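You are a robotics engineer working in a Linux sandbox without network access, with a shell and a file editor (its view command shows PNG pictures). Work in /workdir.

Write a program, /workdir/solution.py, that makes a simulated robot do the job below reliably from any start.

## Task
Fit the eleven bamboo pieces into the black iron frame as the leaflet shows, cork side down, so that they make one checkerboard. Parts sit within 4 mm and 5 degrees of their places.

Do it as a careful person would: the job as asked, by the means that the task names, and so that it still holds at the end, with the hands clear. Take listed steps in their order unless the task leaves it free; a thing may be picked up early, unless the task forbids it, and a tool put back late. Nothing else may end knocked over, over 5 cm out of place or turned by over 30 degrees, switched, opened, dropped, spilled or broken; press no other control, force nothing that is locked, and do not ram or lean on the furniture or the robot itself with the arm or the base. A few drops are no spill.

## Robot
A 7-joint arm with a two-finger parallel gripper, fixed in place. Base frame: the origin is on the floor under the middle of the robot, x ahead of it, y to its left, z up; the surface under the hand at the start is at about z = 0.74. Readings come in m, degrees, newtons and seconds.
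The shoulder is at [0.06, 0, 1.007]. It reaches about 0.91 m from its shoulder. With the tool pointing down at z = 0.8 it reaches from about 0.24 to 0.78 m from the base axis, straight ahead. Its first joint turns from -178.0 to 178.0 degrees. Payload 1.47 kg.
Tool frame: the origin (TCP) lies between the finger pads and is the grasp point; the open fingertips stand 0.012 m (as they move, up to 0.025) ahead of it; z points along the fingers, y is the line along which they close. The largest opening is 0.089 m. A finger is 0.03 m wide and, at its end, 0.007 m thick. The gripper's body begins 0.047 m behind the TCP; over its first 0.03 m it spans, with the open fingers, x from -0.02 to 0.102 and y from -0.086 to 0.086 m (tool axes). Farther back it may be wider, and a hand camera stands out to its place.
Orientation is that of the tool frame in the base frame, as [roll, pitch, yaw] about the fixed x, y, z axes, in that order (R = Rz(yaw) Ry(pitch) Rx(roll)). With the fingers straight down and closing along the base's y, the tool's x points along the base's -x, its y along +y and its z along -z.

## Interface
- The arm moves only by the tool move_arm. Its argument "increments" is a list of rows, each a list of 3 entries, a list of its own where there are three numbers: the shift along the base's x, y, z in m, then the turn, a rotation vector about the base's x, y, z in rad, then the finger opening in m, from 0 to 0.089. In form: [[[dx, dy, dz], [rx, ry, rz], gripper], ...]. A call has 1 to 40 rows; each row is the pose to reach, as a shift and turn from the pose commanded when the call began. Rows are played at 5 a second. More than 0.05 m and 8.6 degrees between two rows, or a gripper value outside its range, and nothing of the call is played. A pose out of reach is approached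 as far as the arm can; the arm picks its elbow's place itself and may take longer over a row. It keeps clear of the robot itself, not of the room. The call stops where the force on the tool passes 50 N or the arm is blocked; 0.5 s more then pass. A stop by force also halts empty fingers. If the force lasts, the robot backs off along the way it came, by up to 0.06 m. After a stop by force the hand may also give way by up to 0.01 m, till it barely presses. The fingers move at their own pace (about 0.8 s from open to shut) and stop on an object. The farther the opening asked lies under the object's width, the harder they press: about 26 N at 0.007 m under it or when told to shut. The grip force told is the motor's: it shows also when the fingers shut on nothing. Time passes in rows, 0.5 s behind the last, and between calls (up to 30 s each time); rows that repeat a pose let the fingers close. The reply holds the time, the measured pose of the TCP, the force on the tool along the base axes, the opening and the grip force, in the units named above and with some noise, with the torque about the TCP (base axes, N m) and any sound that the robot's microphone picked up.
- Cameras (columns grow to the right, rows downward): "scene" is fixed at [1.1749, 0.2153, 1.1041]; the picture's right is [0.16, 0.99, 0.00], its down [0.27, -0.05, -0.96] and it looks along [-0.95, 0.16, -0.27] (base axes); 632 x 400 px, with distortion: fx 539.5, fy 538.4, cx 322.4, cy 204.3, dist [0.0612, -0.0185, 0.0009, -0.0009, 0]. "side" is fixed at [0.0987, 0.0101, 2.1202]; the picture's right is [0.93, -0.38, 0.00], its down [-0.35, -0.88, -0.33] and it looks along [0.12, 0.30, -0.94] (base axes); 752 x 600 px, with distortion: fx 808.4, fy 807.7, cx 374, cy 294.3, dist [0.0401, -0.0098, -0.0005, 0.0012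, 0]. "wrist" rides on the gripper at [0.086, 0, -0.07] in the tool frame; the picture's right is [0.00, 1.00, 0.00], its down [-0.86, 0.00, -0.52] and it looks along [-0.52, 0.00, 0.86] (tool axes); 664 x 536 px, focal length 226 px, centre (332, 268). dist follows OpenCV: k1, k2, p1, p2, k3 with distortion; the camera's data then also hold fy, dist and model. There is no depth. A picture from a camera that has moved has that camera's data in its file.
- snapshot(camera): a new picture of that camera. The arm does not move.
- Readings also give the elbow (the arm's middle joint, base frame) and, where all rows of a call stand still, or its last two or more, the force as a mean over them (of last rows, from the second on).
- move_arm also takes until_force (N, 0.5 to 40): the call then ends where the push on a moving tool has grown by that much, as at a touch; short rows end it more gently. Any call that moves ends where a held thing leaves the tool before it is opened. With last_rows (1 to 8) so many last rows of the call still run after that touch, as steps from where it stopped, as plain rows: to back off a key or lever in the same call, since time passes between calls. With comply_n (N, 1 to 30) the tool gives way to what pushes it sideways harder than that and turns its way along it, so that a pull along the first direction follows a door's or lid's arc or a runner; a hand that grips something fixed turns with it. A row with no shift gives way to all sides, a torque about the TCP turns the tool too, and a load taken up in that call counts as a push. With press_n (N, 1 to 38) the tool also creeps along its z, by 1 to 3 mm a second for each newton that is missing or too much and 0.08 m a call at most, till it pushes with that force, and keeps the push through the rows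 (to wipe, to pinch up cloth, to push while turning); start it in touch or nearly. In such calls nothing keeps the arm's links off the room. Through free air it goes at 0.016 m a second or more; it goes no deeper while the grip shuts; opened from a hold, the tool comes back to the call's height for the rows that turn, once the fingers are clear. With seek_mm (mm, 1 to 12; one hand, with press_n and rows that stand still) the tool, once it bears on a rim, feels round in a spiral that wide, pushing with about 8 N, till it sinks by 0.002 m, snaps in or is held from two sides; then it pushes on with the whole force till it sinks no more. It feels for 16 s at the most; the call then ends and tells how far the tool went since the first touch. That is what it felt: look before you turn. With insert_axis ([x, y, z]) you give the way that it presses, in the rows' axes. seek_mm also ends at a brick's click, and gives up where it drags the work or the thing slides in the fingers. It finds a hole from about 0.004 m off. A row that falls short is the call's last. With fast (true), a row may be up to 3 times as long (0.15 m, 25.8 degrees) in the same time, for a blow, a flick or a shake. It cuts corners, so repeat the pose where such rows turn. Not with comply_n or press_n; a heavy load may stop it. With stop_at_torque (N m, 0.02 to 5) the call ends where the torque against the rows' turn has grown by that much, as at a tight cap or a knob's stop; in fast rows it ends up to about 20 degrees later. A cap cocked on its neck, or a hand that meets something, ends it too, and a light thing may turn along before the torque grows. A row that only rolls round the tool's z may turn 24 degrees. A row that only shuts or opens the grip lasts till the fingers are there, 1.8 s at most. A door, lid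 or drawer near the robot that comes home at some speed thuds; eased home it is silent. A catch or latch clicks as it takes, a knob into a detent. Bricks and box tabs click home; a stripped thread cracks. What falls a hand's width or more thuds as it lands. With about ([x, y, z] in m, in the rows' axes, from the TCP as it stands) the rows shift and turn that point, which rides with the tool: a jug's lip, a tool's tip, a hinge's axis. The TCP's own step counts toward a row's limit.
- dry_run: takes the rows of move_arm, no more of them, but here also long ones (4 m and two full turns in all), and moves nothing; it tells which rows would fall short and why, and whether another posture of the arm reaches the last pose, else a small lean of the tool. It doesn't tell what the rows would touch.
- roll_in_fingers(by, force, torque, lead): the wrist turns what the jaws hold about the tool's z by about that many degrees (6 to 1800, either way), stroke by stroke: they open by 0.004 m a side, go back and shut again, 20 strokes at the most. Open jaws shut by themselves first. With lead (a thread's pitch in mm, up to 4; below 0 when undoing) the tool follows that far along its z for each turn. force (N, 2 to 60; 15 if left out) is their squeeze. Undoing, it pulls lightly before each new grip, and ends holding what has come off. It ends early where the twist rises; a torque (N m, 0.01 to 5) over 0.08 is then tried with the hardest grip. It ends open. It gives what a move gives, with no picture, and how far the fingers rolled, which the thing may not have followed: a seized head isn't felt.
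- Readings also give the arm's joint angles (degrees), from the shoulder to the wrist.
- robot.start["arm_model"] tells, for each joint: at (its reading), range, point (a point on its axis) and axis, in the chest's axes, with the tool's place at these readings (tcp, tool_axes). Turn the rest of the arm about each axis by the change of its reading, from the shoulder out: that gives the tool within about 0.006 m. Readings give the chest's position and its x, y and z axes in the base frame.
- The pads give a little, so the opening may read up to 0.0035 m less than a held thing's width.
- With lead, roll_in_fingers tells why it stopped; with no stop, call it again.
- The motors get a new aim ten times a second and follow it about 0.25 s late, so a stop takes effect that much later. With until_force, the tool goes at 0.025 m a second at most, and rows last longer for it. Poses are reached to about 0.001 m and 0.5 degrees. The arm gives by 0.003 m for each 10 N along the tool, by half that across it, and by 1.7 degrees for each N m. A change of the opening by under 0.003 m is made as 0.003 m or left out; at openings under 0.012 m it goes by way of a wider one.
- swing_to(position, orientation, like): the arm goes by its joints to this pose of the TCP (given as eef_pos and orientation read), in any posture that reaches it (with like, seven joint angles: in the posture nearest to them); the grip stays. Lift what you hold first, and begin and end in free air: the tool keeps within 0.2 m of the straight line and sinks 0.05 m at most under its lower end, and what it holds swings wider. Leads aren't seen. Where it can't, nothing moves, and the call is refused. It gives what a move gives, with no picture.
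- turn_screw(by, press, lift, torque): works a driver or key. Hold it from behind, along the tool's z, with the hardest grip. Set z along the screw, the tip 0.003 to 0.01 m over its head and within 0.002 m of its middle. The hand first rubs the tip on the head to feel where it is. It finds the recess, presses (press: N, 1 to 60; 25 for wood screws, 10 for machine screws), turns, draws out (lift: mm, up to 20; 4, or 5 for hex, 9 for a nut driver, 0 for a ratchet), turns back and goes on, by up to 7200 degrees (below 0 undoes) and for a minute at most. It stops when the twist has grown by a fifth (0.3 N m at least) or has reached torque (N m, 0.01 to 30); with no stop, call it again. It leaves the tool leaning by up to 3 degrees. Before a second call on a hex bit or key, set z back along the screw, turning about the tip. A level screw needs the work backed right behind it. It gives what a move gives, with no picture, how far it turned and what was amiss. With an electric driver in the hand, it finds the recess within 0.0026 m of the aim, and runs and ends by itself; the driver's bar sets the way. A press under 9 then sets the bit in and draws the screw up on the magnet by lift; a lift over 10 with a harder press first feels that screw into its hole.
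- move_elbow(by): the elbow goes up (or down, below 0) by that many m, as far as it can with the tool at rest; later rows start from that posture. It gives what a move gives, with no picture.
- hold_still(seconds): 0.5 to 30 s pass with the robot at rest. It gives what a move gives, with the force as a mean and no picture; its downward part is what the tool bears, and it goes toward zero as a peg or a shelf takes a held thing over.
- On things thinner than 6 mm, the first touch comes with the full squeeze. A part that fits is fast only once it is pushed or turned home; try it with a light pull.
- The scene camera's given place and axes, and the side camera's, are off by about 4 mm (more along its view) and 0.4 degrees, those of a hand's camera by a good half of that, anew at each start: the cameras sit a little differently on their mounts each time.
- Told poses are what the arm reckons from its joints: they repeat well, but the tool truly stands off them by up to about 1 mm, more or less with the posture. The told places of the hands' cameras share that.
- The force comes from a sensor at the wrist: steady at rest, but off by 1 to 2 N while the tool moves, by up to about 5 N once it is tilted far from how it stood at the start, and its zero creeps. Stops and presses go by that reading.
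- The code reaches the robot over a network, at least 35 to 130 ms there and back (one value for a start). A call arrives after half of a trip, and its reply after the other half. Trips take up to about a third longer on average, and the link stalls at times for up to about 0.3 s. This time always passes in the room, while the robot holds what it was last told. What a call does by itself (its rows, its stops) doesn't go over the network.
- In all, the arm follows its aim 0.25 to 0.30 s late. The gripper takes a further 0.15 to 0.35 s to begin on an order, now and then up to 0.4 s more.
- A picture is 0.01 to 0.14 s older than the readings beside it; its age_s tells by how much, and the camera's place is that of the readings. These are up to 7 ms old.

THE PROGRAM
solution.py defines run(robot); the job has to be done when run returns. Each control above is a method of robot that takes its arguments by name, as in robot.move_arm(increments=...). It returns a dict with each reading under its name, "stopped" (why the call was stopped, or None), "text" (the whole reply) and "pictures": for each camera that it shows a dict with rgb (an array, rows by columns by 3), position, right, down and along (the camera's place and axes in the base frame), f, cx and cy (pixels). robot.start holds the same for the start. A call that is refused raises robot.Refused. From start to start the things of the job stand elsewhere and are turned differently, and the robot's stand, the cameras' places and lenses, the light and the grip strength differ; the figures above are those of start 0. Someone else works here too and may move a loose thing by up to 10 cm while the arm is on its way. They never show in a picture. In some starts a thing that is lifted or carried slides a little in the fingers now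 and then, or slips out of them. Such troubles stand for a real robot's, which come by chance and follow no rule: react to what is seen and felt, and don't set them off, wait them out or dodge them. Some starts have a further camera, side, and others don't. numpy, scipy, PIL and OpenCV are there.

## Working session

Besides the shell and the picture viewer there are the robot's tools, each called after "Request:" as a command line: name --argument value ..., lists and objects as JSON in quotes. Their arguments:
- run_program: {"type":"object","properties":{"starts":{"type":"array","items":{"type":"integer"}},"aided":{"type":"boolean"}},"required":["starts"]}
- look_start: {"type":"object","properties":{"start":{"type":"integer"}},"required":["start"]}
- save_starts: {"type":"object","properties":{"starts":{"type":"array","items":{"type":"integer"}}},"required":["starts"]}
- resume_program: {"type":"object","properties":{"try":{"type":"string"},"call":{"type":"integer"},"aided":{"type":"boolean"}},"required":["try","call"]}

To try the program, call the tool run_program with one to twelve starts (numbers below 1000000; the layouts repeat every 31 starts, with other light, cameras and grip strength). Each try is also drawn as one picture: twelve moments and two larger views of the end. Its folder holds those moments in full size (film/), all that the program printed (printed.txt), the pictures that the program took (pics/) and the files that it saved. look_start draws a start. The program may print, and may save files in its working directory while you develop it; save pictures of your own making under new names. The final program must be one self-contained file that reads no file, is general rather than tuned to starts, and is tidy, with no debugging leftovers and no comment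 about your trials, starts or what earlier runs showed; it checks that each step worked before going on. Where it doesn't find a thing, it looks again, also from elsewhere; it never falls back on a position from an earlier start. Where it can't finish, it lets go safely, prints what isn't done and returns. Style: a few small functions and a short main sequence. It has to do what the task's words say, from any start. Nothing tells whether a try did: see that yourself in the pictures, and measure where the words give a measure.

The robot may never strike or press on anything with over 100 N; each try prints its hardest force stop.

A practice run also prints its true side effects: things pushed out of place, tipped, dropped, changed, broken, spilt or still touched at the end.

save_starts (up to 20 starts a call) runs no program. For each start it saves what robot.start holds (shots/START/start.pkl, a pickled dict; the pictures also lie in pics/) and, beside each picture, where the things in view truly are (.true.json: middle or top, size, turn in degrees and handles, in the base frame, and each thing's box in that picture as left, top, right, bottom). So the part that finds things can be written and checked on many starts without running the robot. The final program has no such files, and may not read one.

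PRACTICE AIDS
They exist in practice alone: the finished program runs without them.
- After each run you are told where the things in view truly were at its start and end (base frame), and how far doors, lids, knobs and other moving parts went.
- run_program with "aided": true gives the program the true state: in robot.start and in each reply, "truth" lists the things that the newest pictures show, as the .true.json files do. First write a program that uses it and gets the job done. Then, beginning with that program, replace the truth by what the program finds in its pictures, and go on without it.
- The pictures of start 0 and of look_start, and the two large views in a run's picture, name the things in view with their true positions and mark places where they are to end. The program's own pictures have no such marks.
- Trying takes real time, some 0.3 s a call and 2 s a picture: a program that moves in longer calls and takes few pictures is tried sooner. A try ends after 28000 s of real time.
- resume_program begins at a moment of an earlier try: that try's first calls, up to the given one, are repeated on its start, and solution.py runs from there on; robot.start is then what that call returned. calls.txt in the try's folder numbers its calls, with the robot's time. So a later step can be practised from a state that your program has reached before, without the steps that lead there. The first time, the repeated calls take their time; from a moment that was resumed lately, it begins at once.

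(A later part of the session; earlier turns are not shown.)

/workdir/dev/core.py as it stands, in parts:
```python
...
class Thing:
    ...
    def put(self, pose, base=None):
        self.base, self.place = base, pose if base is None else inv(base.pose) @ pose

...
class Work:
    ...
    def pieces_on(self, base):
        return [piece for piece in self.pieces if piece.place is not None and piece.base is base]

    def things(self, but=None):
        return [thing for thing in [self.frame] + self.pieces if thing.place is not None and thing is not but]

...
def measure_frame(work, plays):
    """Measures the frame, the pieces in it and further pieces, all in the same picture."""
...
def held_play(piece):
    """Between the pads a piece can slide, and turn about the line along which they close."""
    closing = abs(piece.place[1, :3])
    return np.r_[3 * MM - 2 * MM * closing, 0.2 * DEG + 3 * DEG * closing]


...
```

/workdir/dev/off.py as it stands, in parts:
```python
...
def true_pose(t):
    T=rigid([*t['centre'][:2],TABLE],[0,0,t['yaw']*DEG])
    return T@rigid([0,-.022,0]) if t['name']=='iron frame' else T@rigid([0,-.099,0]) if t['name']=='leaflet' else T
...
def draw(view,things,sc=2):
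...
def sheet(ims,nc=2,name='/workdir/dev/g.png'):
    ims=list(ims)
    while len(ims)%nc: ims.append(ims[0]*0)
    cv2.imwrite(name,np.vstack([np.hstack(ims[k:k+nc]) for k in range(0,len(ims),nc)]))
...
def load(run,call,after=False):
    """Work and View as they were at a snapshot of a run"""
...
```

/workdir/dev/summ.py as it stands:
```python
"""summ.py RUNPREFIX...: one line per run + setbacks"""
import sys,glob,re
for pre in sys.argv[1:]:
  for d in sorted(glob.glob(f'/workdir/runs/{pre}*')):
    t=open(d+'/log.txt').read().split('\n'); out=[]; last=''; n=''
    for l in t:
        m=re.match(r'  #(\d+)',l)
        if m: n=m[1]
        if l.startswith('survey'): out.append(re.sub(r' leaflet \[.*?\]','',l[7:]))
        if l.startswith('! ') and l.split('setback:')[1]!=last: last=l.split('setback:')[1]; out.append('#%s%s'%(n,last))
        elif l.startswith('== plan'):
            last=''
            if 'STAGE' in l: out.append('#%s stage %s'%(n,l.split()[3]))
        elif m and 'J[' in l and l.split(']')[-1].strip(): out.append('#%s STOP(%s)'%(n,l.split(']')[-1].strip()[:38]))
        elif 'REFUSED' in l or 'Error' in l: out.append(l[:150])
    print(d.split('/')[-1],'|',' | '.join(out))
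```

Request:
run_program --starts '[0,1,9,12,15,20]' --aided true

```text
start 0: the program ran to its end; ended at 338 s after 196 calls; force stops 0; side effects: none; picture: runs/011_start0/film.png
truly, at the start (base frame, m): iron frame middle [0.294, 0.52, 0.749], turned -1.0 degrees; long bamboo piece middle [0.137, 0.344, 0.75], turned -122.0 degrees; square bamboo piece middle [0.214, 0.284, 0.75], turned 126.0 degrees; corner bamboo piece middle [0.346, 0.301, 0.75], turned -33.0 degrees; hooked bamboo piece middle [0.481, 0.332, 0.75], turned -168.0 degrees; stepped bamboo piece middle [0.455, 0.547, 0.75], turned 9.0 degrees; tee bamboo piece middle [0.139, 0.512, 0.75], turned -83.0 degrees; notched bamboo piece middle [0.535, 0.466, 0.75], turned 12.0 degrees; thick bamboo piece middle [0.135, 0.591, 0.75], turned 173.0 degrees; zigzag bamboo piece middle [0.006, 0.577, 0.75], turned -66.0 degrees; angle bamboo piece middle [0.584, 0.377, 0.75], turned -162.0 degrees; crooked bamboo piece middle [0.047, 0.376, 0.75], turned 73.0 degrees
truly, at the end (base frame, m): iron frame middle [0.294, 0.52, 0.749], turned -1.0 degrees; long bamboo piece middle [0.251, 0.445, 0.758], turned -1.0 degrees; square bamboo piece middle [0.293, 0.477, 0.758], turned -179.0 degrees; corner bamboo piece middle [0.231, 0.498, 0.758], turned -1.0 degrees; hooked bamboo piece middle [0.315, 0.466, 0.758], turned 0.0 degrees; stepped bamboo piece middle [0.231, 0.529, 0.758], turned 0.0 degrees; tee bamboo piece middle [0.357, 0.508, 0.758], turned -1.0 degrees; notched bamboo piece middle [0.347, 0.539, 0.758], turned 0.0 degrees; thick bamboo piece middle [0.356, 0.467, 0.758], turned -1.0 degrees; zigzag bamboo piece middle [0.263, 0.529, 0.758], turned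 0.0 degrees; angle bamboo piece middle [0.241, 0.487, 0.758], turned 0.0 degrees; crooked bamboo piece middle [0.305, 0.529, 0.758], turned 180.0 degrees; leaflet middle [0.31, 0.737, 0.873], turned 0.0 degrees
the frame is not where it was
calls 196 seated 11 cpu 21

start 1: the program ran to its end; ended at 512 s after 276 calls; force stops 0; side effects: none; picture: runs/011_start1/film.png
truly, at the start (base frame, m): iron frame middle [0.562, -0.005, 0.749], turned -94.0 degrees; long bamboo piece middle [0.362, -0.038, 0.75], turned -101.0 degrees; square bamboo piece middle [0.37, -0.217, 0.75], turned -164.0 degrees; corner bamboo piece middle [0.638, -0.235, 0.75], turned 153.0 degrees; hooked bamboo piece middle [0.434, 0.144, 0.75], turned -97.0 degrees; stepped bamboo piece middle [0.342, 0.059, 0.75], turned -171.0 degrees; tee bamboo piece middle [0.41, 0.289, 0.75], turned -37.0 degrees; notched bamboo piece middle [0.593, -0.153, 0.75], turned 18.0 degrees; thick bamboo piece middle [0.54, 0.159, 0.75], turned 89.0 degrees; zigzag bamboo piece middle [0.648, 0.264, 0.75], turned -170.0 degrees; angle bamboo piece middle [0.459, -0.176, 0.75], turned -112.0 degrees; crooked bamboo piece middle [0.532, 0.268, 0.75], turned -28.0 degrees; half corn cob middle [0.378, 0.41, 0.762], turned -100.0 degrees; corn holder middle [0.521, 0.366, 0.749], turned 70.0 degrees; half corn cob middle [0.378, 0.59, 0.762], turned -94.0 degrees; corn holder middle [0.504, 0.453, 0.749], turned 30.0 degrees
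truly, at the end (base frame, m): iron frame middle [0.562, -0.005, 0.749], turned -94.0 degrees; long bamboo piece middle [0.55, -0.055, 0.778], turned 50.0 degrees; square bamboo piece middle [0.561, -0.004, 0.758], turned 87.0 degrees; corner bamboo piece middle [0.535, -0.066, 0.758], turned 86.0 degrees; hooked bamboo piece middle [0.434, 0.144, 0.75], turned -97.0 degrees; stepped bamboo piece middle [0.503, -0.064, 0.758], turned 86.0 degrees; tee bamboo piece middle [0.534, 0.06, 0.758], turned 86.0 degrees; notched bamboo piece middle [0.501, 0.052, 0.758], turned 86.0 degrees; thick bamboo piece middle [0.621, 0.135, 0.75], turned 94.0 degrees; zigzag bamboo piece middle [0.506, -0.033, 0.758], turned 85.0 degrees; angle bamboo piece middle [0.547, -0.057, 0.758], turned 86.0 degrees; crooked bamboo piece middle [0.51, 0.009, 0.758], turned 86.0 degrees; corn holder middle [0.521, 0.366, 0.749], turned 70.0 degrees; half corn cob middle [0.378, 0.41, 0.762], turned -100.0 degrees; corn holder middle [0.504, 0.453, 0.749], turned 30.0 degrees; corn holder middle [0.616, 0.407, 0.749], turned 105.0 degrees
stopped in row 22: the held thing left the tool; the commanded pose is now the measured one
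piece 9 is not to be seen
piece 9 is not to be seen
piece 9 is not to be seen
piece 9 is not to be seen
piece 9 is not to be seen
piece 9 is not to be seen
piece 9 is not to be seen
calls 276 seated 8 cpu 22

start 9: the program ran to its end; ended at 406 s after 234 calls; force stops 0; side effects: none; picture: runs/011_start9/film.png
truly, at the start (base frame, m): iron frame middle [0.461, 0.573, 0.749], turned 2.0 degrees; long bamboo piece middle [0.292, 0.369, 0.75], turned -85.0 degrees; square bamboo piece middle [0.513, 0.346, 0.75], turned -46.0 degrees; corner bamboo piece middle [0.586, 0.402, 0.75], turned 56.0 degrees; hooked bamboo piece middle [0.188, 0.518, 0.75], turned -87.0 degrees; stepped bamboo piece middle [0.658, 0.602, 0.75], turned -86.0 degrees; tee bamboo piece middle [0.294, 0.515, 0.75], turned 70.0 degrees; notched bamboo piece middle [0.654, 0.528, 0.75], turned 9.0 degrees; thick bamboo piece middle [0.431, 0.385, 0.75], turned -57.0 degrees; zigzag bamboo piece middle [0.264, 0.626, 0.75], turned -5.0 degrees; angle bamboo piece middle [0.678, 0.399, 0.75], turned 82.0 degrees; crooked bamboo piece middle [0.19, 0.368, 0.75], turned -58.0 degrees; half corn cob middle [0.04, 0.378, 0.762], turned -10.0 degrees; half corn cob middle [-0.14, 0.378, 0.762], turned -4.0 degrees; corn holder middle [-0.003, 0.504, 0.749], turned 120.0 degrees; corn holder middle [0.084, 0.52, 0.749], turned 160.0 degrees
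truly, at the end (base frame, m): iron frame middle [0.461, 0.573, 0.749], turned 2.0 degrees; long bamboo piece middle [0.422, 0.497, 0.758], turned 2.0 degrees; square bamboo piece middle [0.463, 0.531, 0.758], turned 2.0 degrees; corner bamboo piece middle [0.399, 0.55, 0.758], turned 2.0 degrees; hooked bamboo piece middle [0.484, 0.521, 0.758], turned 3.0 degrees; stepped bamboo piece middle [0.397, 0.581, 0.758], turned 2.0 degrees; tee bamboo piece middle [0.525, 0.565, 0.758], turned 2.0 degrees; notched bamboo piece middle [0.513, 0.596, 0.758], turned 2.0 degrees; thick bamboo piece middle [0.527, 0.523, 0.758], turned 2.0 degrees; zigzag bamboo piece middle [0.429, 0.582, 0.758], turned 2.0 degrees; angle bamboo piece middle [0.409, 0.539, 0.758], turned 3.0 degrees; crooked bamboo piece middle [0.471, 0.584, 0.758], turned 2.0 degrees; leaflet middle [0.46, 0.787, 0.873], turned 0.0 degrees
the fingers did not close on piece 1
piece 1 has slid in the fingers
calls 234 seated 11 cpu 18

start 12: the program ran to its end; ended at 397 s after 228 calls; force stops 0; side effects: none; picture: runs/011_start12/film.png
truly, at the start (base frame, m): iron frame middle [0.406, 0.517, 0.749], turned 1.0 degrees; long bamboo piece middle [0.386, 0.363, 0.75], turned -45.0 degrees; square bamboo piece middle [0.668, 0.465, 0.75], turned -125.0 degrees; corner bamboo piece middle [0.365, 0.281, 0.75], turned 19.0 degrees; hooked bamboo piece middle [0.258, 0.305, 0.75], turned 142.0 degrees; stepped bamboo piece middle [0.604, 0.337, 0.75], turned -162.0 degrees; tee bamboo piece middle [0.204, 0.446, 0.75], turned -147.0 degrees; notched bamboo piece middle [0.578, 0.467, 0.75], turned -164.0 degrees; thick bamboo piece middle [0.22, 0.551, 0.75], turned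 -159.0 degrees; zigzag bamboo piece middle [0.118, 0.542, 0.75], turned -100.0 degrees; angle bamboo piece middle [0.663, 0.624, 0.75], turned -158.0 degrees; crooked bamboo piece middle [0.16, 0.326, 0.75], turned -95.0 degrees; corn holder middle [0.034, 0.47, 0.749], turned 160.0 degrees; corn holder middle [-0.007, 0.566, 0.749], turned -165.0 degrees; corn holder middle [-0.053, 0.454, 0.749], turned 120.0 degrees; half corn cob middle [-0.01, 0.328, 0.762], turned -10.0 degrees
truly, at the end (base frame, m): iron frame middle [0.406, 0.517, 0.749], turned 1.0 degrees; long bamboo piece middle [0.386, 0.363, 0.75], turned -45.0 degrees; square bamboo piece middle [0.668, 0.465, 0.75], turned -125.0 degrees; corner bamboo piece middle [0.343, 0.493, 0.758], turned 1.0 degrees; hooked bamboo piece middle [0.258, 0.305, 0.75], turned 142.0 degrees; stepped bamboo piece middle [0.342, 0.526, 0.758], turned 1.0 degrees; tee bamboo piece middle [0.469, 0.506, 0.758], turned 1.0 degrees; notched bamboo piece middle [0.458, 0.538, 0.758], turned 1.0 degrees; thick bamboo piece middle [0.22, 0.551, 0.75], turned -159.0 degrees; zigzag bamboo piece middle [0.374, 0.527, 0.758], turned 1.0 degrees; angle bamboo piece middle [0.523, 0.371, 0.75], turned 61.0 degrees; crooked bamboo piece middle [0.416, 0.527, 0.758], turned 0.0 degrees; leaflet middle [0.389, 0.729, 0.873], turned -1.0 degrees
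the frame is not where it was
the frame is not where it was
the frame is not where it was
the frame is not where it was
the frame is not where it was
the frame is not where it was
row 1 steps farther than a row can; nothing moved
row 1 steps farther than a row can; nothing moved
calls 228 seated 6 cpu 25

start 15: the program ran to its end; ended at 164 s after 100 calls; force stops 0; side effects: none; picture: runs/011_start15/film.png
truly, at the start (base frame, m): iron frame middle [0.518, 0.51, 0.749], turned 85.0 degrees; long bamboo piece middle [0.438, 0.331, 0.75], turned -87.0 degrees; square bamboo piece middle [0.495, 0.362, 0.75], turned -177.0 degrees; corner bamboo piece middle [0.712, 0.295, 0.75], turned -2.0 degrees; hooked bamboo piece middle [0.576, 0.318, 0.75], turned -100.0 degrees; stepped bamboo piece middle [0.695, 0.368, 0.75], turned 42.0 degrees; tee bamboo piece middle [0.329, 0.367, 0.75], turned -127.0 degrees; notched bamboo piece middle [0.69, 0.579, 0.75], turned -24.0 degrees; thick bamboo piece middle [0.36, 0.484, 0.75], turned 116.0 degrees; zigzag bamboo piece middle [0.189, 0.555, 0.75], turned -130.0 degrees; angle bamboo piece middle [0.697, 0.461, 0.75], turned 74.0 degrees; crooked bamboo piece middle [0.176, 0.329, 0.75], turned -87.0 degrees
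truly, at the end (base frame, m): iron frame middle [0.518, 0.51, 0.749], turned 85.0 degrees; long bamboo piece middle [0.438, 0.331, 0.75], turned -87.0 degrees; square bamboo piece middle [0.495, 0.362, 0.75], turned -177.0 degrees; corner bamboo piece middle [0.712, 0.295, 0.75], turned -2.0 degrees; hooked bamboo piece middle [0.576, 0.318, 0.75], turned -100.0 degrees; stepped bamboo piece middle [0.503, 0.448, 0.758], turned 85.0 degrees; tee bamboo piece middle [0.329, 0.367, 0.75], turned -127.0 degrees; notched bamboo piece middle [0.69, 0.579, 0.75], turned -24.0 degrees; thick bamboo piece middle [0.36, 0.484, 0.75], turned 116.0 degrees; zigzag bamboo piece middle [0.506, 0.48, 0.758], turned 85.0 degrees; angle bamboo piece middle [0.697, 0.461, 0.75], turned 74.0 degrees; crooked bamboo piece middle [0.51, 0.521, 0.758], turned 85.0 degrees; leaflet middle [0.466, 0.731, 0.873], turned -1.0 degrees
row 1 steps farther than a row can; nothing moved
row 1 steps farther than a row can; nothing moved
row 1 steps farther than a row can; nothing moved
row 1 steps farther than a row can; nothing moved
row 1 steps farther than a row can; nothing moved
row 1 steps farther than a row can; nothing moved
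row 1 steps farther than a row can; nothing moved
row 1 steps farther than a row can; nothing moved
calls 100 seated 3 cpu 16

start 20: the program ran to its end; ended at 413 s after 223 calls; force stops 0; side effects: none; picture: runs/011_start20/film.png
truly, at the start (base frame, m): iron frame middle [0.722, -0.049, 0.749], turned -95.0 degrees; long bamboo piece middle [0.773, 0.132, 0.75], turned -111.0 degrees; square bamboo piece middle [0.61, 0.096, 0.75], turned 148.0 degrees; corner bamboo piece middle [0.708, -0.214, 0.75], turned 158.0 degrees; hooked bamboo piece middle [0.648, 0.274, 0.75], turned -4.0 degrees; stepped bamboo piece middle [0.819, -0.217, 0.75], turned -101.0 degrees; tee bamboo piece middle [0.528, 0.045, 0.75], turned -15.0 degrees; notched bamboo piece middle [0.606, -0.215, 0.75], turned -61.0 degrees; thick bamboo piece middle [0.823, 0.303, 0.75], turned 61.0 degrees; zigzag bamboo piece middle [0.673, 0.183, 0.75], turned 29.0 degrees; angle bamboo piece middle [0.491, -0.162, 0.75], turned 74.0 degrees; crooked bamboo piece middle [0.509, 0.314, 0.75], turned -21.0 degrees
truly, at the end (base frame, m): iron frame middle [0.722, -0.049, 0.749], turned -95.0 degrees; long bamboo piece middle [0.773, 0.132, 0.75], turned -111.0 degrees; square bamboo piece middle [0.61, 0.096, 0.75], turned 148.0 degrees; corner bamboo piece middle [0.708, -0.214, 0.75], turned 158.0 degrees; hooked bamboo piece middle [0.648, 0.274, 0.75], turned -4.0 degrees; stepped bamboo piece middle [0.736, 0.012, 0.758], turned -95.0 degrees; tee bamboo piece middle [0.653, -0.055, 0.762], turned -59.0 degrees; notched bamboo piece middle [0.737, -0.103, 0.758], turned -95.0 degrees; thick bamboo piece middle [0.823, 0.303, 0.75], turned 61.0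 degrees; zigzag bamboo piece middle [0.734, -0.019, 0.758], turned -95.0 degrees; angle bamboo piece middle [0.491, -0.162, 0.75], turned 74.0 degrees; crooked bamboo piece middle [0.73, -0.06, 0.758], turned -95.0 degrees; half corn cob middle [0.528, 0.46, 0.762], turned -100.0 degrees; half corn cob middle [0.528, 0.64, 0.762], turned -94.0 degrees; corn holder middle [0.654, 0.503, 0.749], turned 30.0 degrees; corn holder middle [0.671, 0.416, 0.749], turned 70.0 degrees
stopped in row 9: the held thing left the tool; the commanded pose is now the measured one
piece 5 is not where it was
piece 5 is not where it was
piece 5 is not where it was
piece 5 is not where it was
piece 5 is not to be seen
piece 5 is not to be seen
piece 5 is not where it was
calls 223 seated 4 cpu 20
```

```bash
cd /workdir/dev
python summ.py 011 | cut -c1-700; cd ../runs; grep -n -m1 -B7 REFUSED 011_start15/log.txt | cut -c1-200; grep -n -m1 -B7 REFUSED 011_start12/log.txt | cut -c1-200; head -6 011_start1/log.txt | cut -c1-150
```

```text
011_start0 | mount [2.75 0.16 -2.22 | 0.01 0.16 -0.25] missing [] | #143 the frame is not where it was | #146 STOP(stopped in row 23: the force on the to)
011_start1 | mount [-0.55 0.28 -3.66 | 0.00 0.01 0.03] missing [] | #149 STOP(stopped in row 22: the held thing left) | #149 stopped in row 22: the held thing left the tool; the commanded pose is now the measured one | #167 piece 9 is not to be seen
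011_start12 | mount [-1.55 -1.06 4.38 | 0.13 -0.14 0.04] missing [] | #100 the frame is not where it was | #117 the frame is not where it was | #120 STOP(stopped in row 22: the force on the to) | #134 the frame is not where it was | #137 STOP(stopped in row 23: the force on the to) | #151 the frame is not where it was | #154 STOP(stopped in row 22: the force on the to) | #166 the frame is not where it was | #169 STOP(stopped in row 22: the force on the to) | #181 the frame is not where it was | #184 STOP(stopped in row 23: the force on the to) | #206 stage 7 |   #222 move_arm REFUSED row 1 steps farther than a row can; nothing moved |   #227 move_arm REFUSED row 1 steps farther than a row ca
011_start15 | mount [0.70 -0.15 -2.22 | -0.11 -0.04 0.03] missing [] | #59 stage 4 |   #64 move_arm REFUSED row 1 steps farther than a row can; nothing moved | #66 stage 4 |   #69 move_arm REFUSED row 1 steps farther than a row can; nothing moved | #71 stage 4 |   #74 move_arm REFUSED row 1 steps farther than a row can; nothing moved | #76 stage 4 |   #79 move_arm REFUSED row 1 steps farther than a row can; nothing moved | #81 stage 4 |   #84 move_arm REFUSED row 1 steps farther than a row can; nothing moved | #86 stage 4 |   #89 move_arm REFUSED row 1 steps farther than a row can; nothing moved | #91 stage 4 |   #94 move_arm REFUSED row 1 steps farther than a row can; nothing moved | #96 st
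011_start20 | mount [0.53 -3.29 4.01 | -0.09 -0.23 0.40] missing [] | #86 STOP(stopped in row 9: the held thing left ) | #86 stopped in row 9: the held thing left the tool; the commanded pose is now the measured one | #106 piece 5 is not where it was | #126 piece 5 is not where it was | #146 piece 5 is not where it was | #166 piece 5 is not where it was | #184 piece 5 is not to be seen | #222 piece 5 is not where it was
011_start9 | mount [-1.01 -0.28 -0.31 | 0.23 -0.01 0.03] missing ['piece 8'] | #11 stage 1 | #16 the fingers did not close on piece 1 | #18 stage 1 | #36 piece 1 has slid in the fingers | #39 STOP(stopped in row 21: the force on the to)
144-  #61 move n22  t125 pos [0.6137, 0.5059, 0.8147] ori [-179.9, -55.2, 66.0] g78.5/0 F[-0.7, -0.2, -0.4] J[175, -75, -126, 83, -86, 3, 19] 
145-  #62 move n4  t127 pos [0.6486, 0.5375, 0.8148] ori [179.8, -54.7, 66.3] g78.5/0 F[-0.5, 0.0, -0.1] J[175, -106, -87, 71, -106, 33, 1] 
146- > measure_piece
147-  #63 snapshot
148-    match piece 4 0.75 [0.691 0.579 0.74 ]
149-    refine piece 4 0.85 moved [0.27 -0.35 0.01 | 0.00 0.00 -0.05]  vs truth [ 1.2 -0.4  0. ] yaw 0.2 tilt 0
150- > take
151:  #64 move_arm REFUSED row 1 steps farther than a row can; nothing moved
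544-== plan piece 7 cost 2.5 width 20 grip [21.  7. 38.]: r0.61 az40 turn-69 lean-0 -> r0.58 az57 turn-147 lean-0 SLOT (1.5s)
545-  #220 move n6  t388 pos [0.5255, 0.3939, 0.8315] ori [-179.9, -31.3, -27.8] g36.4/0 F[0.6, 0.1, 0.1] J[46, 80, 47, 24, 102, -85, -86] 
546- > measure_piece
547-  #221 snapshot
548-    match piece 7 0.77 [0.523 0.371 0.74 ]
549-    refine piece 7 0.91 moved [-0.24 -0.21 -0.03 | 0.00 0.00 -0.18]  vs truth [ 0.2  0.  -0. ] yaw 0.4 tilt 0
550- > take
551:  #222 move_arm REFUSED row 1 steps farther than a row can; nothing moved
    match frame 0.80 [ 0.537 -0.005  0.74 ]
  #1 swin n0  t4 pos [0.2892, 0.339, 0.9999] ori [-179.9, 0.0, 55.9] g88.8/0 F[0.1, 0.0, -0.1] J[52, -13, 4, 125, 1, 68, -1] 
  #2 move n16  t7 pos [0.56, -0.006, 1.0198] ori [-179.9, -25.0, -0.7] g88.8/0 F[-0.2, 0.2, 0.0] J[24, -14, -23, 130, -9, 37, 6] 
  #3 snapshot
    match frame 0.74 [ 0.543 -0.007  0.74 ]
    match frame 0.78 [ 0.543 -0.007  0.74 ]
```

```bash
cd /workdir/runs; grep -m1 -B6 -A3 "left the tool" 011_start1/log.txt | cut -c1-220; echo; grep -m1 -B6 -A3 "left the tool" 011_start20/log.txt | cut -c1-220; echo; sed -n '/plan piece 1 /,/plan piece 2/p' 011_start9/log.txt | cut -c1-175 | head -48
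```

```text
 > take
  #145 move n2  t275 pos [0.3619, -0.0383, 0.7963] ori [179.9, -0.1, -101.1] g36.3/0 F[-0.1, 0.1, 0.1] J[17, -12, -26, 162, -11, 30, 102] 
  #146 move n10 {'until_force': 5} t277 pos [0.3618, -0.038, 0.7776] ori [180.0, -0.1, -101.1] g36.3/0 F[-0.2, -0.2, 0.0] J[18, -8, -27, 162, -8, 25, 100] 
  #147 move n3  t279 pos [0.3618, -0.038, 0.7777] ori [179.9, -0.1, -101.1] g20.4/20 F[-0.2, -0.2, 0.0] J[18, -8, -27, 162, -8, 25, 100] 
  #148 move n3  t280 pos [0.3616, -0.0385, 0.8209] ori [180.0, -0.1, -101.1] g20.4/20 F[-0.1, -0.1, -0.6] J[15, -18, -24, 161, -12, 36, 103] 
 > insert
  #149 move n22  t286 pos [0.5579, -0.0474, 0.8205] ori [-179.9, 0.3, 59.5] g11.7/0 F[-0.2, 0.2, -0.2] J[18, 19, -24, 120, 11, 43, -73] stopped in row 22: the held thing left the tool; the commanded pose is now the measu
! insert setback: stopped in row 22: the held thing left the tool; the commanded pose is now the measured one
 > recover
  #150 move n3  t287 pos [0.5576, -0.0472, 0.8206] ori [-179.9, 0.3, 59.5] g19.5/0 F[0.0, -0.3, -0.2] J[18, 19, -24, 120, 11, 43, -73] 

 > take
  #82 move n2  t152 pos [0.5109, 0.0213, 0.7977] ori [-179.8, 7.9, 75.1] g36.5/0 F[-0.1, 0.3, 0.1] J[-8, 15, 13, 129, -16, 40, -57] 
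  #83 move n9 {'until_force': 5} t155 pos [0.5113, 0.0209, 0.7809] ori [-179.8, 7.9, 75.1] g36.5/0 F[-0.3, 0.4, 0.0] J[-7, 17, 12, 129, -18, 38, -56] 
  #84 move n3  t157 pos [0.5112, 0.0208, 0.7808] ori [-179.8, 7.9, 75.1] g20.3/22 F[-0.2, 0.3, 0.1] J[-7, 17, 12, 129, -18, 38, -56] 
  #85 move n3  t158 pos [0.5109, 0.0204, 0.8236] ori [-179.8, 7.9, 75.1] g20.3/23 F[-0.4, 0.3, -0.2] J[-8, 11, 14, 129, -14, 44, -59] 
 > insert
  #86 move n12  t160 pos [0.6502, -0.07, 0.8247] ori [-179.9, 7.9, 10.4] g11.6/0 F[-0.2, 0.6, -0.4] J[-7, 38, 2, 85, -4, 64, -14] stopped in row 9: the held thing left the tool; the commanded pose is now the measured one
! insert setback: stopped in row 9: the held thing left the tool; the commanded pose is now the measured one
 > recover
  #87 move n3  t162 pos [0.6503, -0.0701, 0.8249] ori [180.0, 8.0, 10.4] g19.7/0 F[-0.2, 0.7, -0.5] J[-7, 38, 2, 85, -4, 64, -14] 

== plan piece 1 cost 10.0 width 42 grip [-0. -8. 32.]: r0.84 az45 turn-29 lean55 -> r0.62 az44 turn-80 lean55 STAGE (0.6s)
  #12 move n20  t29 pos [0.6512, 0.5974, 0.8168] ori [-179.9, -54.7, 16.3] g70.0/0 F[0.0, -1.0, -1.3] J[68, 75, -41, 57, -8, 13, 62] 
 > measure_piece
  #13 snapshot
    match piece 1 0.70 [0.658 0.603 0.74 ]
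    refine piece 1 0.94 moved [0.35 0.08 -0.07 | -0.00 -0.00 0.05]  vs truth [ 0.2  0.6 -0.1] yaw 0.5 tilt 0
 > take
  #14 move n2  t30 pos [0.6513, 0.5983, 0.7901] ori [-179.9, -54.7, 16.3] g70.0/0 F[0.0, -0.9, -0.6] J[68, 79, -42, 54, -8, 13, 63] 
  #15 move n10 {'until_force': 5} t33 pos [0.6519, 0.5981, 0.7717] ori [-179.9, -54.7, 16.3] g70.0/0 F[-0.2, -1.1, -0.7] J[67, 82, -42, 52, -8, 13, 65] 
  #16 move n3  t34 pos [0.6518, 0.5982, 0.7719] ori [-179.3, -55.1, 15.9] g44.4/28 F[0.0, -1.0, -1.0] J[67, 82, -43, 52, -8, 12, 65] 
! take setback: the fingers did not close on piece 1
 > recover
  #17 move n3  t36 pos [0.6518, 0.5983, 0.772] ori [-179.6, -54.9, 16.1] g52.4/0 F[-0.2, -0.9, -1.0] J[67, 82, -43, 52, -8, 12, 65] 
  #18 move n4  t38 pos [0.6519, 0.5981, 0.8398] ori [-179.6, -54.9, 16.2] g52.4/0 F[-0.6, -1.4, -0.2] J[69, 72, -40, 59, -9, 14, 60] 
== plan piece 1 cost 11.0 width 20 grip [ 10. -36.  34.]: r0.82 az46 turn-42 lean45 -> r0.62 az47 turn-103 lean45 STAGE (0.7s)
  #19 move n4  t40 pos [0.6228, 0.5896, 0.8191] ori [179.7, -45.1, 4.6] g36.4/0 F[0.0, -1.1, -0.3] J[69, 73, -38, 52, -5, 34, 64] 
 > measure_piece
  #20 snapshot
    match piece 1 0.73 [0.66  0.601 0.74 ]
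    refine piece 1 0.81 moved [-0.73 -0.07 0.05 | 0.00 -0.00 0.26]  vs truth [-0.  0.  0.] yaw -0.2 tilt 0
 > take
  #21 move n2  t41 pos [0.6242, 0.5874, 0.7923] ori [-179.9, -44.8, 4.9] g36.4/0 F[-0.1, -0.8, -0.4] J[69, 75, -37, 52, -4, 32, 64] 
  #22 move n9 {'until_force': 5} t44 pos [0.6244, 0.5869, 0.7745] ori [-179.9, -44.8, 4.8] g36.4/0 F[-0.5, -0.7, -0.4] J[68, 77, -37, 50, -4, 31, 65] 
  #23 move n3  t46 pos [0.6242, 0.5871, 0.7748] ori [-179.8, -44.8, 4.8] g20.4/23 F[-0.5, -0.6, -0.4] J[68, 77, -37, 50, -4, 31, 65] 
  #24 move n3  t47 pos [0.6241, 0.587, 0.8179] ori [-179.9, -44.8, 4.9] g20.4/22 F[-0.5, -0.8, 0.1] J[69, 72, -37, 53, -5, 33, 63] 
 > set_down
  #25 move n10  t50 pos [0.4792, 0.4523, 0.8181] ori [-179.8, -45.3, -55.6] g20.4/22 F[1.3, -0.7, -0.2] J[89, 68, -51, 65, 4, 78, 109] 
  #26 move n23 {'until_force': 3} t55 pos [0.4803, 0.4524, 0.7745] ori [-179.8, -45.4, -55.5] g20.4/23 F[1.5, -1.0, 2.0] J[88, 71, -49, 64, 5, 75, 111] 
  #27 move n3  t57 pos [0.48, 0.4523, 0.773] ori [-179.8, -45.4, -55.5] g28.4/0 F[1.1, -0.1, -0.3] J[88, 72, -49, 65, 5, 75, 111] 
  #28 move n2  t58 pos [0.4794, 0.4528, 0.8086] ori [-179.8, -45.3, -55.5] g28.4/0 F[1.1, -0.3, -0.2] J[88, 68, -50, 65, 4, 77, 109] 
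== plan piece 1 cost -0.6 width 42 grip [-0. -3. 34.]: r0.62 az44 turn-99 lean0 -> r0.67 az60 turn33 lean-0 SLOT (0.3s)
  #29 move n7  t60 pos [0.5079, 0.4308, 0.8173] ori [179.8, -0.5, -55.2] g57.5/0 F[0.0, -0.7, 0.3] J[71, 45, -37, 86, 29, 59, 83] 
 > measure_piece
  #30 snapshot
    match piece 1 0.74 [0.509 0.429 0.74 ]
    refine piece 1 0.89 moved [-0.15 0.62 0.01 | -0.00 0.00 -0.15]  vs truth [0.1 0.3 0. ] yaw -0.5 tilt 0
 > take
  #31 move n2  t61 pos [0.5074, 0.4316, 0.7915] ori [180.0, 0.1, -55.7] g57.5/0 F[0.1, -0.7, 0.1] J[71, 47, -35, 87, 31, 56, 82] 
  #32 move n9 {'until_force': 5} t64 pos [0.507, 0.4316, 0.7733] ori [180.0, 0.1, -55.7] g57.5/0 F[0.1, -0.7, 0.2] J[70, 49, -34, 87, 32, 54, 82] 
  #33 move n3  t66 pos [0.507, 0.4317, 0.7736] ori [180.0, 0.1, -55.7] g41.2/23 F[0.0, -0.7, 0.4] J[70, 49, -34, 87, 32, 54, 82] 
  #34 move n3  t67 pos [0.507, 0.4322, 0.8175] ori [180.0, 0.1, -55.7] g41.2/22 F[0.4, -0.6, 0.0] J[71, 45, -36, 86, 29, 58, 83] 
 > insert
  #35 move n21  t72 pos [0.3977, 0.5768, 0.8161] ori [-179.7, 0.1, 92.2] g41.2/24 F[0.1, -0.8, 0.3] J[63, 49, -6, 70, 5, 62, -35] 
 > measure_frame
  #36 snapshot
    match frame 0.75 [0.462 0.551 0.74 ]
    match frame 0.77 [0.462 0.553 0.74 ]
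    refine frame 0.72 moved [0.08 -0.65 0.05 | 0.02 0.00 0.01]  vs truth [-0.  -0.3  0.1] yaw 0.4 tilt 0
```

```bash
cd /workdir/runs; sed -n '/#206 /,/#220 /p' 011_start12/log.txt | grep -E "^  #.*J\[|plan" | cut -c1-170; grep -A6 -E "#(100|117) snap" 011_start12/log.txt | cut -c1-140; grep -A8 "#36 snap" 011_start9/log.txt | cut -c1-140;  grep -A14 "#143 snap" 011_start0/log.txt | grep -E "frame"| cut -c1-140; cd ../dev; cat > t12.py <<'E'
from off import *
ims=[]
for run,call in (('011_start12',100),('011_start0',143),('011_start9',36),('011_start1',3)):
    w,v=load(run,call)
    if w.frame.place is None: w.frame.put(true_pose(w.truth['iron frame']))
    else:
        try: measure_frame(w,{p:held_play(p) for p in w.pieces_on(w.arm)})
        except Setback as e: print(e)
    ims.append(draw(v,w.things(),1)[:430,12:652])
sheet(ims)
E
python t12.py
```

```text
== plan piece 7 cost 19.3 width 20 grip [21. 39. 33.]: r0.83 az44 turn43 lean55 -> r0.66 az41 turn-70 lean55 STAGE (1.9s)
  #207 move n11  t359 pos [0.6513, 0.5793, 0.8175] ori [-179.9, -55.2, 87.9] g61.6/0 F[0.0, 0.3, 0.3] J[17, 80, 50, 49, 3, 31, -73] 
  #209 move n2  t360 pos [0.6494, 0.5805, 0.7914] ori [-179.9, -54.7, 87.4] g61.6/0 F[0.0, 0.9, 0.4] J[18, 83, 50, 47, 3, 30, -74] 
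  #210 move n10 {'until_force': 5} t362 pos [0.6492, 0.5804, 0.7723] ori [-179.9, -54.7, 87.4] g61.6/0 F[0.3, 0.5, 0.5] J[20, 86, 50, 44, 3, 30, -76] 
  #211 move n3  t365 pos [0.6495, 0.5807, 0.7728] ori [-179.9, -54.7, 87.4] g20.4/23 F[0.1, 1.0, 1.1] J[19, 86, 50, 44, 3, 30, -76] 
  #212 move n3  t366 pos [0.6481, 0.5811, 0.8142] ori [-179.9, -54.6, 87.4] g20.4/23 F[0.5, 0.9, -0.4] J[17, 80, 49, 50, 3, 30, -72] 
  #213 move n22  t372 pos [0.3549, 0.2707, 0.816] ori [-179.9, -54.9, 22.3] g20.4/22 F[0.3, 0.5, -0.2] J[12, 45, 52, 161, 42, -85, -21] 
  #214 move n16  t376 pos [0.5181, 0.4044, 0.8162] ori [179.8, -55.1, -27.8] g20.4/23 F[0.1, 0.4, -0.1] J[56, 84, 27, 31, 96, -85, -68] 
  #215 move n23 {'until_force': 3} t379 pos [0.5177, 0.4025, 0.792] ori [-180.0, -55.1, -27.8] g20.4/23 F[0.5, -0.2, 0.2] J[54, 86, 32, 32, 90, -85, -65] 
  #216 move n3  t380 pos [0.5174, 0.4027, 0.7917] ori [179.9, -55.1, -27.8] g28.4/0 F[0.8, -0.1, 0.2] J[54, 86, 32, 32, 90, -85, -65] 
  #217 move n2  t382 pos [0.5169, 0.4026, 0.8259] ori [179.9, -55.1, -27.7] g28.4/0 F[0.3, 0.1, 0.4] J[52, 79, 33, 41, 91, -86, -64] 
== plan piece 7 cost 2.5 width 20 grip [21.  7. 38.]: r0.62 az39 turn-67 lean0 -> r0.58 az57 turn-147 lean-0 SLOT (1.6s)
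  #218 move n9  t385 pos [0.5266, 0.3962, 0.8322] ori [-179.9, -34.6, -27.8] g36.4/0 F[0.5, 0.5, 0.2] J[47, 80, 46, 25, 100, -85, -84] 
== plan piece 7 cost 2.5 width 20 grip [21.  7. 38.]: r0.61 az40 turn-69 lean-0 -> r0.58 az57 turn-147 lean-0 SLOT (1.5s)
  #220 move n6  t388 pos [0.5255, 0.3939, 0.8315] ori [-179.9, -31.3, -27.8] g36.4/0 F[0.6, 0.1, 0.1] J[46, 80, 47, 24, 102, -85, -86] 
  #100 snapshot
    match frame 0.83 [0.406 0.495 0.74 ]
    match frame 0.83 [0.412 0.501 0.74 ]
    refine frame 0.23 moved [-0.16 -0.85 0.16 | -0.01 -0.01 -0.03]  vs truth [8.  5.3 0.2] yaw -6.4 tilt 0
    refine piece 1 0.08 moved [-0.18 -0.80 0.15 | -0.01 -0.01 -0.00] slot [-0.26 0.31 -0.39 | -0.15 -0.21 0.23] vs truth [ 9.9 12.1 -0.2] ya
    refine piece 2 0.11 moved [-0.13 -0.71 0.16 | -0.00 -0.01 -0.15] slot [-0.27 0.51 -0.27 | -0.22 -0.19 0.35] vs truth [ 9.3  8.3 -0.1] ya
    refine piece 3 0.10 moved [-0.24 -0.72 0.16 | -0.01 -0.01 0.07] slot [-0.28 0.76 -0.05 | -0.16 -0.07 -0.04] vs truth [9.2 4.6 0.1] yaw -
--
  #117 snapshot
    match frame 0.83 [0.406 0.5   0.74 ]
    match frame 0.82 [0.412 0.502 0.74 ]
    refine frame 0.18 moved [-0.43 -0.79 0.32 | -0.01 -0.02 -0.34]  vs truth [8.1 6.  0.3] yaw -6.7 tilt 0
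    refine piece 1 0.09 moved [-0.21 -0.41 0.30 | -0.01 -0.02 -0.32] slot [-0.17 0.32 -0.39 | -0.15 -0.21 0.26] vs truth [10.2 13.1 -0.1] ya
    refine piece 2 0.12 moved [-0.39 -0.56 0.30 | -0.01 -0.01 -0.21] slot [-0.45 0.42 -0.27 | -0.22 -0.19 0.27] vs truth [9.3 9.1 0. ] yaw -
    refine piece 3 0.11 moved [-0.28 -0.69 0.31 | -0.01 -0.02 -0.41] slot [-0.43 0.67 -0.05 | -0.16 -0.07 -0.42] vs truth [9.1 5.2 0.3] yaw 
  #36 snapshot
    match frame 0.75 [0.462 0.551 0.74 ]
    match frame 0.77 [0.462 0.553 0.74 ]
    refine frame 0.72 moved [0.08 -0.65 0.05 | 0.02 0.00 0.01]  vs truth [-0.  -0.3  0.1] yaw 0.4 tilt 0
    refine piece 1 0.43 moved [-0.31 -0.53 0.79 | -0.28 -0.01 0.01]  vs truth [ 0.1 -0.6  7.3] yaw 0.2 tilt 1
! insert setback: piece 1 has slid in the fingers
 > recover
  #37 move n1  t73 pos [0.3977, 0.5767, 0.8161] ori [-179.7, 0.1, 92.1] g41.2/23 F[0.1, -0.7, 0.2] J[63, 49, -6, 70, 5, 62, -35] 
 > set_down
    match frame 0.87 [0.294 0.497 0.74 ]
    match frame 0.86 [0.294 0.497 0.74 ]
    refine frame 0.48 moved [0.27 0.81 -0.29 | -0.00 -0.02 -0.11]  vs truth [ 0.3 -0.4 -0.3] yaw 0.5 tilt 0
! measure_frame setback: the frame is not where it was
! insert setback: the frame is not where it was
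the frame is not where it was
the frame is not where it was
```

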